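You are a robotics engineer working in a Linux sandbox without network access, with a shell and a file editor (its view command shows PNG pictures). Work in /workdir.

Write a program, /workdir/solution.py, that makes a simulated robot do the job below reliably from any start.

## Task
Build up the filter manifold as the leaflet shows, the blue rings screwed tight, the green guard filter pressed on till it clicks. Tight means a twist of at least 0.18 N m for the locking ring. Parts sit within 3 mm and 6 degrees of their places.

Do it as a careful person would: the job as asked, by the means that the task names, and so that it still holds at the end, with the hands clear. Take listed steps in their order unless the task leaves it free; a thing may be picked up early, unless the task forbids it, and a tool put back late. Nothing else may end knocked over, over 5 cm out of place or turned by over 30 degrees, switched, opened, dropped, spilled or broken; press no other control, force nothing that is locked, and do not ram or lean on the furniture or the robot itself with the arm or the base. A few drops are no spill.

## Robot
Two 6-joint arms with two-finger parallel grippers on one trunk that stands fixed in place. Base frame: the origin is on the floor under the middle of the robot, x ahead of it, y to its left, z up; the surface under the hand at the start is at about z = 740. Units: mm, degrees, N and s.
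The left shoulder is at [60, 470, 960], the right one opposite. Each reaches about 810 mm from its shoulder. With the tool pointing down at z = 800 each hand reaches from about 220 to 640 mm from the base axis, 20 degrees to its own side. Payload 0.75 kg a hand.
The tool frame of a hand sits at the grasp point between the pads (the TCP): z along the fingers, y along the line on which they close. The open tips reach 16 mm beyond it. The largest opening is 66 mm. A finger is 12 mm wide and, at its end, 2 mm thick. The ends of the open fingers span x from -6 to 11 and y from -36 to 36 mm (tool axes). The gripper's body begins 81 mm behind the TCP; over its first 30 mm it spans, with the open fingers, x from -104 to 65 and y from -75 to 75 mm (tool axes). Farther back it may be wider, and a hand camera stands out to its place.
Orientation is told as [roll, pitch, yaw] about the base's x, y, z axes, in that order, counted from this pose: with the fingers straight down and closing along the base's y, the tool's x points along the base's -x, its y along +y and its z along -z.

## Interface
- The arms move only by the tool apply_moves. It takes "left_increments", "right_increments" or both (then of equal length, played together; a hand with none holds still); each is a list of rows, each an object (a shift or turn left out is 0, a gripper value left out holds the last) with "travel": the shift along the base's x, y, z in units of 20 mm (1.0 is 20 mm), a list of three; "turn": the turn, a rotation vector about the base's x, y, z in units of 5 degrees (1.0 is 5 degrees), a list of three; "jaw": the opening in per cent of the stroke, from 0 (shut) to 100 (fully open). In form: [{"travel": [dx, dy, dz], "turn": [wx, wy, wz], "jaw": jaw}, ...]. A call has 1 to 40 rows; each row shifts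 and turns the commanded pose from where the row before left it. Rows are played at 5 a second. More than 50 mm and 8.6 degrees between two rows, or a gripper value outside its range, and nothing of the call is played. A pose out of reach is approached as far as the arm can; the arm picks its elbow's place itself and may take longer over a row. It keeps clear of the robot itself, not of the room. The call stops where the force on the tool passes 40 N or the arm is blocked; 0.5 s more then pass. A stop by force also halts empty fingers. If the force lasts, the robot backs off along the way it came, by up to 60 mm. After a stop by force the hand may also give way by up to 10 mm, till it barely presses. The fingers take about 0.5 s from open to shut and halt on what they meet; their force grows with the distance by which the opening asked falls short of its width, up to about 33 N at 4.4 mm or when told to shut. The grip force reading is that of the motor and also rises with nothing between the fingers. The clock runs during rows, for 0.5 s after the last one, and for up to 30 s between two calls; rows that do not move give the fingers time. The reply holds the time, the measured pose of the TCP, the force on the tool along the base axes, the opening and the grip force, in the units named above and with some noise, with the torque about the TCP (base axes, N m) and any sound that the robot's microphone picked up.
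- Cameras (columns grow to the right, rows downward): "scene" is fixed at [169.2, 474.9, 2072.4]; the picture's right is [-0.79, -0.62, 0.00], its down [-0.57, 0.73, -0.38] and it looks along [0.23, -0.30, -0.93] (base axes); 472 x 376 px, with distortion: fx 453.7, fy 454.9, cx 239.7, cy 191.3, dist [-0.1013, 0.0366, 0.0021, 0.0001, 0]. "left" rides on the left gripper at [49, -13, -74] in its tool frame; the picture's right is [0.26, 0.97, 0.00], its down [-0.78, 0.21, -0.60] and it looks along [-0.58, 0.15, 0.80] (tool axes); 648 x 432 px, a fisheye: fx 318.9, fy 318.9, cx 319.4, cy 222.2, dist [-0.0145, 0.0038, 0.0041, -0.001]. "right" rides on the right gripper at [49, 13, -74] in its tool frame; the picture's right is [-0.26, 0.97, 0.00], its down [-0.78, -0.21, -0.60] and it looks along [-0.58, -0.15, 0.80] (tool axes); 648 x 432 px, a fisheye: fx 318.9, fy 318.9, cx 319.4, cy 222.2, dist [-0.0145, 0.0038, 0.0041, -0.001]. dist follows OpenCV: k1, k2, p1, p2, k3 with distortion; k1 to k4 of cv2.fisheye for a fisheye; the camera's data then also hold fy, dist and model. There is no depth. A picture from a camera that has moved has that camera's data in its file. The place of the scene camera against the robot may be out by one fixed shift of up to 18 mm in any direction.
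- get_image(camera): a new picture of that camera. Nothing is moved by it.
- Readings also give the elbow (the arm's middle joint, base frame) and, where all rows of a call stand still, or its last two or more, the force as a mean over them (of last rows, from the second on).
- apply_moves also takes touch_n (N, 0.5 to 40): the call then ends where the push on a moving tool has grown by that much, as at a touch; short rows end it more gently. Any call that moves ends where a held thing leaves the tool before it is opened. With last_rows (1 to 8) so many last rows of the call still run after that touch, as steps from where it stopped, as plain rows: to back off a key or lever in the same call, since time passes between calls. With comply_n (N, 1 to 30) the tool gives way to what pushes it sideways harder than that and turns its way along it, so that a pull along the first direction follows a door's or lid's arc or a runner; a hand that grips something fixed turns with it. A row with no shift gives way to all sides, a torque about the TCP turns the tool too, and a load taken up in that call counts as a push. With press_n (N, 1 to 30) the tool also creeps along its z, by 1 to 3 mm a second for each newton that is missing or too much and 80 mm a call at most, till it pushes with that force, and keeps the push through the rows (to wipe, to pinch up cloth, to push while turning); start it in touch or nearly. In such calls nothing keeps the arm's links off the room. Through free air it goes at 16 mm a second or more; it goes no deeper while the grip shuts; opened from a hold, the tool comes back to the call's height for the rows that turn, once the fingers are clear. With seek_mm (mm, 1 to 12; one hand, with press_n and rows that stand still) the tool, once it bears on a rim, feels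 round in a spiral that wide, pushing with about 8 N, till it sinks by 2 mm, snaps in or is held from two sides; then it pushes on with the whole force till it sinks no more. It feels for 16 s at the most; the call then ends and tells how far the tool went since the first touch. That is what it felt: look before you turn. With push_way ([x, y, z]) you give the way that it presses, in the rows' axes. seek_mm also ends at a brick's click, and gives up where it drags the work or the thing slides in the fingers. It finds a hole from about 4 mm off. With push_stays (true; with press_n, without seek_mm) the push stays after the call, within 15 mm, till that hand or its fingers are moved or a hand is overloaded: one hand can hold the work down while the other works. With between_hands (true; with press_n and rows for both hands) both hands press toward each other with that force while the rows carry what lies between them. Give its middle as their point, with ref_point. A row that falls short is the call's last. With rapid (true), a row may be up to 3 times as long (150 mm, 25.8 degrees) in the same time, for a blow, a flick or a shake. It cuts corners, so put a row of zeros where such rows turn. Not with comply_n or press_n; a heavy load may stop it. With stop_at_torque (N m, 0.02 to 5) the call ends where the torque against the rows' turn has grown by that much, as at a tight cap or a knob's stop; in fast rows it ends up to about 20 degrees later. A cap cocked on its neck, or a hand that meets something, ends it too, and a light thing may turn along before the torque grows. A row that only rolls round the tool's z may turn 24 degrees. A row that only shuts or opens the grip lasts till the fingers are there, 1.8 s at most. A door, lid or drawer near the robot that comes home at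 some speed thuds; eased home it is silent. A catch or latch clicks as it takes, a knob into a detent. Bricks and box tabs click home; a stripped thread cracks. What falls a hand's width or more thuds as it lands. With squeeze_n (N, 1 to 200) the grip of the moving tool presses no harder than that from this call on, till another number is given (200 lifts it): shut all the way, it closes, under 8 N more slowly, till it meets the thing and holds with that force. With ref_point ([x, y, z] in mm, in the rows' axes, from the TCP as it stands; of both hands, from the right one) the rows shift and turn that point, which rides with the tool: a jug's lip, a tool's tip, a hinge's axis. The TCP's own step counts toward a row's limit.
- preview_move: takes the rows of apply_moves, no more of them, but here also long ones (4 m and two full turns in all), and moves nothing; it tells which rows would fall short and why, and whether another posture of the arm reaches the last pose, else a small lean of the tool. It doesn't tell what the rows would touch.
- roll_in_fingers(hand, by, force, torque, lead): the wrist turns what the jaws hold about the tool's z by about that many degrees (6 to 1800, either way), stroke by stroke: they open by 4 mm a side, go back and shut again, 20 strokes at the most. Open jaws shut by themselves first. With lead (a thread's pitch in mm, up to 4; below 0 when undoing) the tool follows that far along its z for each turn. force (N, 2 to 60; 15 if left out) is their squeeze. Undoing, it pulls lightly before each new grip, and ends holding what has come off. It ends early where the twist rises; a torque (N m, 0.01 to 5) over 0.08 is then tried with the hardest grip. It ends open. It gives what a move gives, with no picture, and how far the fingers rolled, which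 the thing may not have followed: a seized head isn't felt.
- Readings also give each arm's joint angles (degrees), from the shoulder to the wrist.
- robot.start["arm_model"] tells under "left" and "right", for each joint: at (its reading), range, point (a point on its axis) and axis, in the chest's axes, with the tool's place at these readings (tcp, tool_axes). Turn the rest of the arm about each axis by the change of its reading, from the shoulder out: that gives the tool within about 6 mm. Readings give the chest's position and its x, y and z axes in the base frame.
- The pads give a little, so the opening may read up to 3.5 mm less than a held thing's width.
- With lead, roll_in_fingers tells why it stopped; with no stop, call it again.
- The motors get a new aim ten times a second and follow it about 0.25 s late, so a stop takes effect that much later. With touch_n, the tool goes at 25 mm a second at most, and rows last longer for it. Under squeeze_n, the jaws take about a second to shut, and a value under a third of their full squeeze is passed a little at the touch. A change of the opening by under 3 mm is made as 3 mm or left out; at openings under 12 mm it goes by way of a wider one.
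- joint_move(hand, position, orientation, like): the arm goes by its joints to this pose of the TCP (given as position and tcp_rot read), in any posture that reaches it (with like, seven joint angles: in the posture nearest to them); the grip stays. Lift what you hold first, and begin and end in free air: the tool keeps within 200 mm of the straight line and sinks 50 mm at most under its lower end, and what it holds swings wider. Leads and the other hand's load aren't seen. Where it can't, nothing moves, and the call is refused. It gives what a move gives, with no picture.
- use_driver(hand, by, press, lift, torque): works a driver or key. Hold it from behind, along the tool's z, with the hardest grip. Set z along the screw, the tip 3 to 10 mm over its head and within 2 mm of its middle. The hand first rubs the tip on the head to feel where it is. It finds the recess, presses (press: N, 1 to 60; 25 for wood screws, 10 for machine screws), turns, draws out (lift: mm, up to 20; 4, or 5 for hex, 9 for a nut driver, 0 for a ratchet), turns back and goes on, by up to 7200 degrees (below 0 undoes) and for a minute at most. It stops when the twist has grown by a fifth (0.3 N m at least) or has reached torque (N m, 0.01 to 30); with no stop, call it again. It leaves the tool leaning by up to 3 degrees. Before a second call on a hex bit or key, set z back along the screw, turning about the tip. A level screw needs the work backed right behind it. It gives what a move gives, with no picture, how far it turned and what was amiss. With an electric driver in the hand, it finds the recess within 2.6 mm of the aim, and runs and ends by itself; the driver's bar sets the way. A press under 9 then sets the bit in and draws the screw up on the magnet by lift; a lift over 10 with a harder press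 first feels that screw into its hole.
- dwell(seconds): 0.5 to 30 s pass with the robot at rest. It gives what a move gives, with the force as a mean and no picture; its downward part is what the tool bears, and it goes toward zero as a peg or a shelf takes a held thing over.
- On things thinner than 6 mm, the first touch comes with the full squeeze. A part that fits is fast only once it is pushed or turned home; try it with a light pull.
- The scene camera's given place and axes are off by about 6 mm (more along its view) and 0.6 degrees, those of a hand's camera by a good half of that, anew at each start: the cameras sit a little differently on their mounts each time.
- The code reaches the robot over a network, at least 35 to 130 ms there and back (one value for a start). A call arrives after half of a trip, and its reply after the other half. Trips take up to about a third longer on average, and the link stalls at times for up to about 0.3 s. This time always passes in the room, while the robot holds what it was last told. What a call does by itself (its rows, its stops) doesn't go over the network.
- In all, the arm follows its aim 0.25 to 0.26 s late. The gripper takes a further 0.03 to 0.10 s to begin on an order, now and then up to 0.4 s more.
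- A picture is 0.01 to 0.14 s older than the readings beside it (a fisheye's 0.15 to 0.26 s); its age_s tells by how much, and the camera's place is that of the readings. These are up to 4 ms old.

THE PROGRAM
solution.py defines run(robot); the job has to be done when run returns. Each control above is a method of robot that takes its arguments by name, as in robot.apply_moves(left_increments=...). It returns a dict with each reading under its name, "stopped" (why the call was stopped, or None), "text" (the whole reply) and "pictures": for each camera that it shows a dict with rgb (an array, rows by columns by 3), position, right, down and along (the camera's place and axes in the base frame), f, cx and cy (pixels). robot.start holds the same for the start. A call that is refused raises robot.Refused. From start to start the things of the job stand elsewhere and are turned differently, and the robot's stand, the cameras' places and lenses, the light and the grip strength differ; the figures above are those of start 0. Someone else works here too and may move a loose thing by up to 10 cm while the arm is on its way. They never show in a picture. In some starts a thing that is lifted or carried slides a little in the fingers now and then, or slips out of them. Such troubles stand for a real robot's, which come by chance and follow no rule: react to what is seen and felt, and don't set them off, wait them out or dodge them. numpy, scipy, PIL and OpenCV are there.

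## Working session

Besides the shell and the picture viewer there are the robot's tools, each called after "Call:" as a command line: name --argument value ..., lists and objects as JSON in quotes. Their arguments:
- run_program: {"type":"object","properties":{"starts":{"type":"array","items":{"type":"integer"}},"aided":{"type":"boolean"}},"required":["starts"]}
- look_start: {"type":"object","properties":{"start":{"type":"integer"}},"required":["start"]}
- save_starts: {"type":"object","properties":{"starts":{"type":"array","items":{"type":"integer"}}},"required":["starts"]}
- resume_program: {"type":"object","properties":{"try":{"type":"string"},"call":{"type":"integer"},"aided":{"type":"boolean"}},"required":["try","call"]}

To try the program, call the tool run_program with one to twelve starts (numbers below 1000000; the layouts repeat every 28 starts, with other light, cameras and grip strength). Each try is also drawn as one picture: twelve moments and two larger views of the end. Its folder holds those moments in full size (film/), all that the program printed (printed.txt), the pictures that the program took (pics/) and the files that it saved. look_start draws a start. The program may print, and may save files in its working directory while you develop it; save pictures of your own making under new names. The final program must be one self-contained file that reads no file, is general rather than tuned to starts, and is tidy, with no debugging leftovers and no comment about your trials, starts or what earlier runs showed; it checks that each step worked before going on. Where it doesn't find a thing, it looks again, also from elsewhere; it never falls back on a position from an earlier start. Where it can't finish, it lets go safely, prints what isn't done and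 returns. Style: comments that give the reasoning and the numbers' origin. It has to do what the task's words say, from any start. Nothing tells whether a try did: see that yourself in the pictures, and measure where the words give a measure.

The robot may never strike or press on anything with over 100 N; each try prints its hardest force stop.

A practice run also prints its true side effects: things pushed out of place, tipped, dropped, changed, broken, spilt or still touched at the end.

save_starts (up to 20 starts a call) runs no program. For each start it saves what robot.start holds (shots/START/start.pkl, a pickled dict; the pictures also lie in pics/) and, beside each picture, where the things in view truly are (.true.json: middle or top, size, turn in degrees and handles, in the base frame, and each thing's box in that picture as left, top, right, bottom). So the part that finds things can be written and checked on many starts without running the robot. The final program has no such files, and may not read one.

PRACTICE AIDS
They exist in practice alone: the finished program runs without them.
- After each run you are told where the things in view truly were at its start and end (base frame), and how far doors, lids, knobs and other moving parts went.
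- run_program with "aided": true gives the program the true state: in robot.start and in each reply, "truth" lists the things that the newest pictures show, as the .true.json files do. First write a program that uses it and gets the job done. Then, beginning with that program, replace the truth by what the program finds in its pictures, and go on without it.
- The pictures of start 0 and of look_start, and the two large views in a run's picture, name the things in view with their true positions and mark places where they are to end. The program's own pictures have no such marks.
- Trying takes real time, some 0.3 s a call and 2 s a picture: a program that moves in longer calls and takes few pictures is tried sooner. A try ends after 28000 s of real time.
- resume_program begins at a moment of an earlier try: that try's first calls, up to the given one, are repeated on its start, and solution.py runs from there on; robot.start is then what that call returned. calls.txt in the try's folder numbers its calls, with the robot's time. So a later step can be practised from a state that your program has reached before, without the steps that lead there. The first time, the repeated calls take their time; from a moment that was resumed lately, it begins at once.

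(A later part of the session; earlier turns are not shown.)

Call:
run_program --starts '[0,31,41,35]'

```text
start 0: the program ran to its end; ended at 51 s after 42 calls; force stops 0; side effects: none; picture: runs/011_start0/film.png
truly, at the start (base frame, mm): rubber bung middle [670.0, 311.0, 754.0], turned 127.0 degrees; filter head middle [770.0, 306.0, 773.0], turned -19.0 degrees; frit disc middle [364.0, 165.0, 757.0], turned -90.0 degrees; filter funnel middle [615.0, -9.0, 771.0], turned 128.0 degrees; funnel lid middle [534.0, -273.0, 752.0], turned -50.0 degrees; rubber bung middle [523.0, 434.0, 754.0], turned -124.0 degrees; filter head middle [528.0, 48.0, 773.0], turned 162.0 degrees; frit disc middle [364.0, 95.0, 757.0], turned -90.0 degrees; filter funnel middle [502.0, -143.0, 771.0], turned 122.0 degrees; funnel lid middle [375.0, -168.0, 752.0], turned -68.0 degrees; rubber bung middle [346.0, 271.0, 754.0], turned -153.0 degrees; filter head middle [596.0, 177.0, 779.0], turned -140.0 degrees; frit disc middle [364.0, 25.0, 757.0], turned -90.0 degrees; filter funnel middle [361.0, -78.0, 771.0], turned 122.0 degrees; funnel lid middle [391.0, -267.0, 752.0], turned -102.0 degrees; locking ring middle [430.0, 322.0, 748.0], turned 24.0 degrees
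truly, at the end (base frame, mm): rubber bung middle [670.0, 311.0, 754.0], turned 127.0 degrees; filter head middle [770.0, 306.0, 773.0], turned -19.0 degrees; frit disc middle [364.0, 165.0, 757.0], turned -90.0 degrees; filter funnel middle [615.0, -9.0, 771.0], turned 128.0 degrees; funnel lid middle [534.0, -273.0, 752.0], turned -50.0 degrees; rubber bung middle [523.0, 434.0, 754.0], turned -124.0 degrees; filter head middle [528.0, 48.0, 773.0], turned 162.0 degrees; frit disc middle [364.0, 95.0, 757.0], turned -90.0 degrees; filter funnel middle [502.0, -143.0, 771.0], turned 122.0 degrees; funnel lid middle [375.0, -168.0, 752.0], turned -68.0 degrees; rubber bung middle [346.0, 271.0, 754.0], turned -153.0 degrees; filter head middle [596.0, 177.0, 779.0], turned -140.0 degrees; frit disc middle [364.0, 25.0, 757.0], turned -90.0 degrees; filter funnel middle [361.0, -78.0, 771.0], turned 122.0 degrees; funnel lid middle [391.0, -267.0, 752.0], turned -102.0 degrees; locking ring middle [430.0, 322.0, 748.0], turned 24.0 degrees

start 31: the program ran to its end; ended at 51 s after 42 calls; force stops 0; side effects: none; picture: runs/011_start31/film.png
truly, at the start (base frame, mm): rubber bung middle [482.0, 115.0, 754.0], turned -41.0 degrees; filter head middle [516.0, 269.0, 759.0], turned -47.0 degrees; frit disc middle [314.0, 115.0, 757.0], turned -90.0 degrees; filter funnel middle [376.0, -296.0, 771.0], turned 91.0 degrees; funnel lid middle [473.0, -21.0, 752.0], turned -106.0 degrees; rubber bung middle [542.0, 437.0, 754.0], turned 103.0 degrees; filter head middle [571.0, -26.0, 773.0], turned 160.0 degrees; frit disc middle [315.0, 55.0, 757.0], turned -92.0 degrees; filter funnel middle [600.0, -145.0, 771.0], turned 115.0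 degrees; funnel lid middle [436.0, -184.0, 752.0], turned 55.0 degrees; rubber bung middle [327.0, 277.0, 754.0], turned 126.0 degrees; filter head middle [398.0, 93.0, 773.0], turned 19.0 degrees; frit disc middle [314.0, -25.0, 757.0], turned -90.0 degrees; filter funnel middle [555.0, -238.0, 771.0], turned -166.0 degrees; funnel lid middle [331.0, -391.0, 752.0], turned 119.0 degrees; locking ring middle [434.0, 552.0, 748.0], turned 171.0 degrees
truly, at the end (base frame, mm): rubber bung middle [482.0, 115.0, 754.0], turned -41.0 degrees; filter head middle [516.0, 269.0, 759.0], turned -47.0 degrees; frit disc middle [314.0, 115.0, 757.0], turned -90.0 degrees; filter funnel middle [376.0, -296.0, 771.0], turned 91.0 degrees; rubber bung middle [542.0, 437.0, 754.0], turned 103.0 degrees; filter head middle [571.0, -26.0, 773.0], turned 160.0 degrees; frit disc middle [315.0, 55.0, 757.0], turned -92.0 degrees; filter funnel middle [600.0, -145.0, 771.0], turned 115.0 degrees; funnel lid middle [436.0, -184.0, 752.0], turned 55.0 degrees; rubber bung middle [327.0, 277.0, 754.0], turned 126.0 degrees; filter head middle [398.0, 93.0, 773.0], turned 19.0 degrees; frit disc middle [314.0, -25.0, 757.0], turned -90.0 degrees; filter funnel middle [555.0, -238.0, 771.0], turned -166.0 degrees; funnel lid middle [331.0, -391.0, 752.0], turned 119.0 degrees; locking ring middle [434.0, 552.0, 748.0], turned 171.0 degrees; locking ring middle [354.0, 404.0, 748.0], turned -68.0 degrees

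start 41: the program ran to its end; ended at 54 s after 42 calls; force stops 0; side effects: none; picture: runs/011_start41/film.png
truly, at the start (base frame, mm): rubber bung middle [312.0, 305.0, 754.0], turned 56.0 degrees; filter head middle [640.0, 456.0, 773.0], turned -52.0 degrees; frit disc middle [314.0, 115.0, 757.0], turned -90.0 degrees; filter funnel middle [693.0, -217.0, 771.0], turned -102.0 degrees; funnel lid middle [597.0, -137.0, 752.0], turned -96.0 degrees; rubber bung middle [301.0, 227.0, 754.0], turned -165.0 degrees; filter head middle [571.0, -26.0, 773.0], turned 165.0 degrees; frit disc middle [314.0, 45.0, 757.0], turned -90.0 degrees; filter funnel middle [598.0, -307.0, 771.0], turned 59.0 degrees; funnel lid middle [427.0, -393.0, 752.0], turned -84.0 degrees; rubber bung middle [639.0, 306.0, 754.0], turned -151.0 degrees; filter head middle [670.0, 224.0, 781.0], turned -64.0 degrees; frit disc middle [314.0, -25.0, 757.0], turned -90.0 degrees; filter funnel middle [303.0, -323.0, 771.0], turned 97.0 degrees; funnel lid middle [419.0, -297.0, 752.0], turned -60.0 degrees; locking ring middle [419.0, 279.0, 748.0], turned 175.0 degrees
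truly, at the end (base frame, mm): rubber bung middle [312.0, 305.0, 754.0], turned 56.0 degrees; filter head middle [640.0, 456.0, 773.0], turned -52.0 degrees; frit disc middle [314.0, 115.0, 757.0], turned -90.0 degrees; filter funnel middle [693.0, -217.0, 771.0], turned -102.0 degrees; funnel lid middle [597.0, -137.0, 752.0], turned -96.0 degrees; rubber bung middle [301.0, 227.0, 754.0], turned -165.0 degrees; filter head middle [571.0, -26.0, 773.0], turned 165.0 degrees; frit disc middle [314.0, 45.0, 757.0], turned -90.0 degrees; filter funnel middle [598.0, -307.0, 771.0], turned 59.0 degrees; funnel lid middle [427.0, -393.0, 752.0], turned -84.0 degrees; filter head middle [670.0, 224.0, 781.0], turned -64.0 degrees; frit disc middle [314.0, -25.0, 757.0], turned -90.0 degrees; filter funnel middle [303.0, -323.0, 771.0], turned 97.0 degrees; funnel lid middle [419.0, -297.0, 752.0], turned -60.0 degrees; locking ring middle [419.0, 279.0, 748.0], turned 175.0 degrees; locking ring middle [425.0, 412.0, 748.0], turned -159.0 degrees

start 35: the program ran to its end; ended at 51 s after 42 calls; force stops 0; side effects: none; picture: runs/011_start35/film.png
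truly, at the start (base frame, mm): rubber bung middle [390.0, 257.0, 754.0], turned -138.0 degrees; filter head middle [528.0, 309.0, 765.0], turned 124.0 degrees; frit disc middle [364.0, 165.0, 757.0], turned -90.0 degrees; filter funnel middle [447.0, 75.0, 771.0], turned -68.0 degrees; funnel lid middle [457.0, -319.0, 752.0], turned -32.0 degrees; rubber bung middle [656.0, 388.0, 754.0], turned 60.0 degrees; filter head middle [673.0, 41.0, 773.0], turned 79.0 degrees; frit disc middle [364.0, 95.0, 757.0], turned -90.0 degrees; filter funnel middle [385.0, -103.0, 771.0], turned 62.0 degrees; funnel lid middle [531.0, 124.0, 752.0], turned 33.0 degrees; rubber bung middle [395.0, 386.0, 754.0], turned 30.0 degrees; filter head middle [433.0, 305.0, 765.0], turned 174.0 degrees; frit disc middle [364.0, 25.0, 757.0], turned -90.0 degrees; filter funnel middle [564.0, -99.0, 771.0], turned -27.0 degrees; funnel lid middle [707.0, -187.0, 752.0], turned 140.0 degrees; locking ring middle [599.0, 508.0, 748.0], turned 27.0 degrees
truly, at the end (base frame, mm): rubber bung middle [390.0, 257.0, 754.0], turned -138.0 degrees; filter head middle [528.0, 309.0, 765.0], turned 124.0 degrees; frit disc middle [364.0, 165.0, 757.0], turned -90.0 degrees; filter funnel middle [447.0, 75.0, 771.0], turned -68.0 degrees; funnel lid middle [457.0, -319.0, 752.0], turned -32.0 degrees; rubber bung middle [656.0, 388.0, 754.0], turned 60.0 degrees; filter head middle [673.0, 41.0, 773.0], turned 79.0 degrees; frit disc middle [364.0, 95.0, 757.0], turned -90.0 degrees; filter funnel middle [385.0, -103.0, 771.0], turned 62.0 degrees; funnel lid middle [531.0, 124.0, 752.0], turned 33.0 degrees; rubber bung middle [395.0, 386.0, 754.0], turned 30.0 degrees; filter head middle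 [433.0, 305.0, 765.0], turned 174.0 degrees; frit disc middle [364.0, 25.0, 757.0], turned -90.0 degrees; filter funnel middle [564.0, -99.0, 771.0], turned -27.0 degrees; funnel lid middle [707.0, -187.0, 752.0], turned 140.0 degrees; locking ring middle [599.0, 508.0, 748.0], turned 27.0 degrees
```

```bash
cd /workdir; ls -la --time-style=full-iso runs/01[1-4]*/{solution.py,log.pkl}
```

```text
-rw-r--r-- 1 agent agent 19059004 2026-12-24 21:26:44.477926103 +0000 runs/011_start0/log.pkl
-rw-r--r-- 1 agent agent    10117 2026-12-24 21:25:31.756203515 +0000 runs/011_start0/solution.py
-rw-r--r-- 1 agent agent 19058984 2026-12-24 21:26:44.493926102 +0000 runs/011_start31/log.pkl
-rw-r--r-- 1 agent agent    10117 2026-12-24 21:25:31.491153753 +0000 runs/011_start31/solution.py
-rw-r--r-- 1 agent agent 19058991 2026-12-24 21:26:47.237925979 +0000 runs/011_start35/log.pkl
-rw-r--r-- 1 agent agent    10117 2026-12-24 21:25:32.836891638 +0000 runs/011_start35/solution.py
-rw-r--r-- 1 agent agent 19058998 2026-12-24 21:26:47.477925968 +0000 runs/011_start41/log.pkl
-rw-r--r-- 1 agent agent    10117 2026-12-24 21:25:32.265929346 +0000 runs/011_start41/solution.py
```

```bash
cd /workdir; df -h . | tail -1; cat > /tmp/m.py <<'E'
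import pickle,cv2,numpy as np,sys
st,L=pickle.load(open('runs/011_start41/log.pkl','rb'))
ims=[cv2.resize(p['rgb'][::-1,::-1,::-1],None,fx=.75,fy=.75,interpolation=cv2.INTER_AREA) for s,r,p in L]
cv2.imwrite('/tmp/a.png',np.vstack([np.hstack(ims[i:i+4]) for i in range(0,20,4)]))
print(pickle.load(open('dev/ba2.pkl','rb'))[2])
E
python3 /tmp/m.py
```

```text
/dev/vda        252G  1.8G   80G   3% /
{'b_R': np.float64(20.862502437907587), 'b_r': np.float64(18.821462490895403), 'b_r0': np.float64(13.43945433020705), 'b_z': np.float64(16.871676493459326), 'b_H': 28, 'b_h': 5, 'b_hc': np.float64(5.556796929867955), 'r_R': np.float64(29.02450775813224), 'r_i': np.float64(21.948672542169156), 'r_H': 17, 'r_l': 14, 'r_I': 25.5, 'h_R': np.float64(24.822033188222733), 'h_i': np.float64(19.41458542600459), 'h_H': 66, 'h_f': np.float64(62.45928293705424), 'h_z': np.float64(38.00333372551751), 'h_s': np.float64(4.581146876171685), 'h_c': 30, 'd_R': np.float64(17.741660369444574), 'd_H': 6, 'f_R': np.float64(21.33135409422003), 'f_i': np.float64(21.428640430121238), 'f_F': np.float64(24.284846114597407), 'f_z': np.float64(0.7559698595722797), 'f_H': 62, 'l_R': np.float64(25.085476416363328), 'l_z': np.float64(11.246216147259144), 'l_k': np.float64(6.653666334893226), 'l_H': 25, 'g_s': np.float64(8.104391318115882), 'g_z0': np.float64(20.132985360723048), 'g_R': np.float64(21.749655590107068), 'g_z1': np.float64(27.926844008988976), 'g_z2': 27, 'g_t': np.float64(4.26279269482958), 'g_H': np.float64(48.83902065505819), 'c_R': np.float64(19.25338687856392), 'c_i': np.float64(15.81672240648327), 'c_H': np.float64(61.33653260693395), 'c_z': np.float64(38.91762886495921), 'n_r': np.float64(4.9388354960102525), 'n_H': np.float64(57.50663364044608), 'n_z': np.float64(45.249693309833816), 'n_R':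 np.float64(7.959395159616245), 'n_z0': 30, 'k_r': np.float64(5.9837328788900175)}
```

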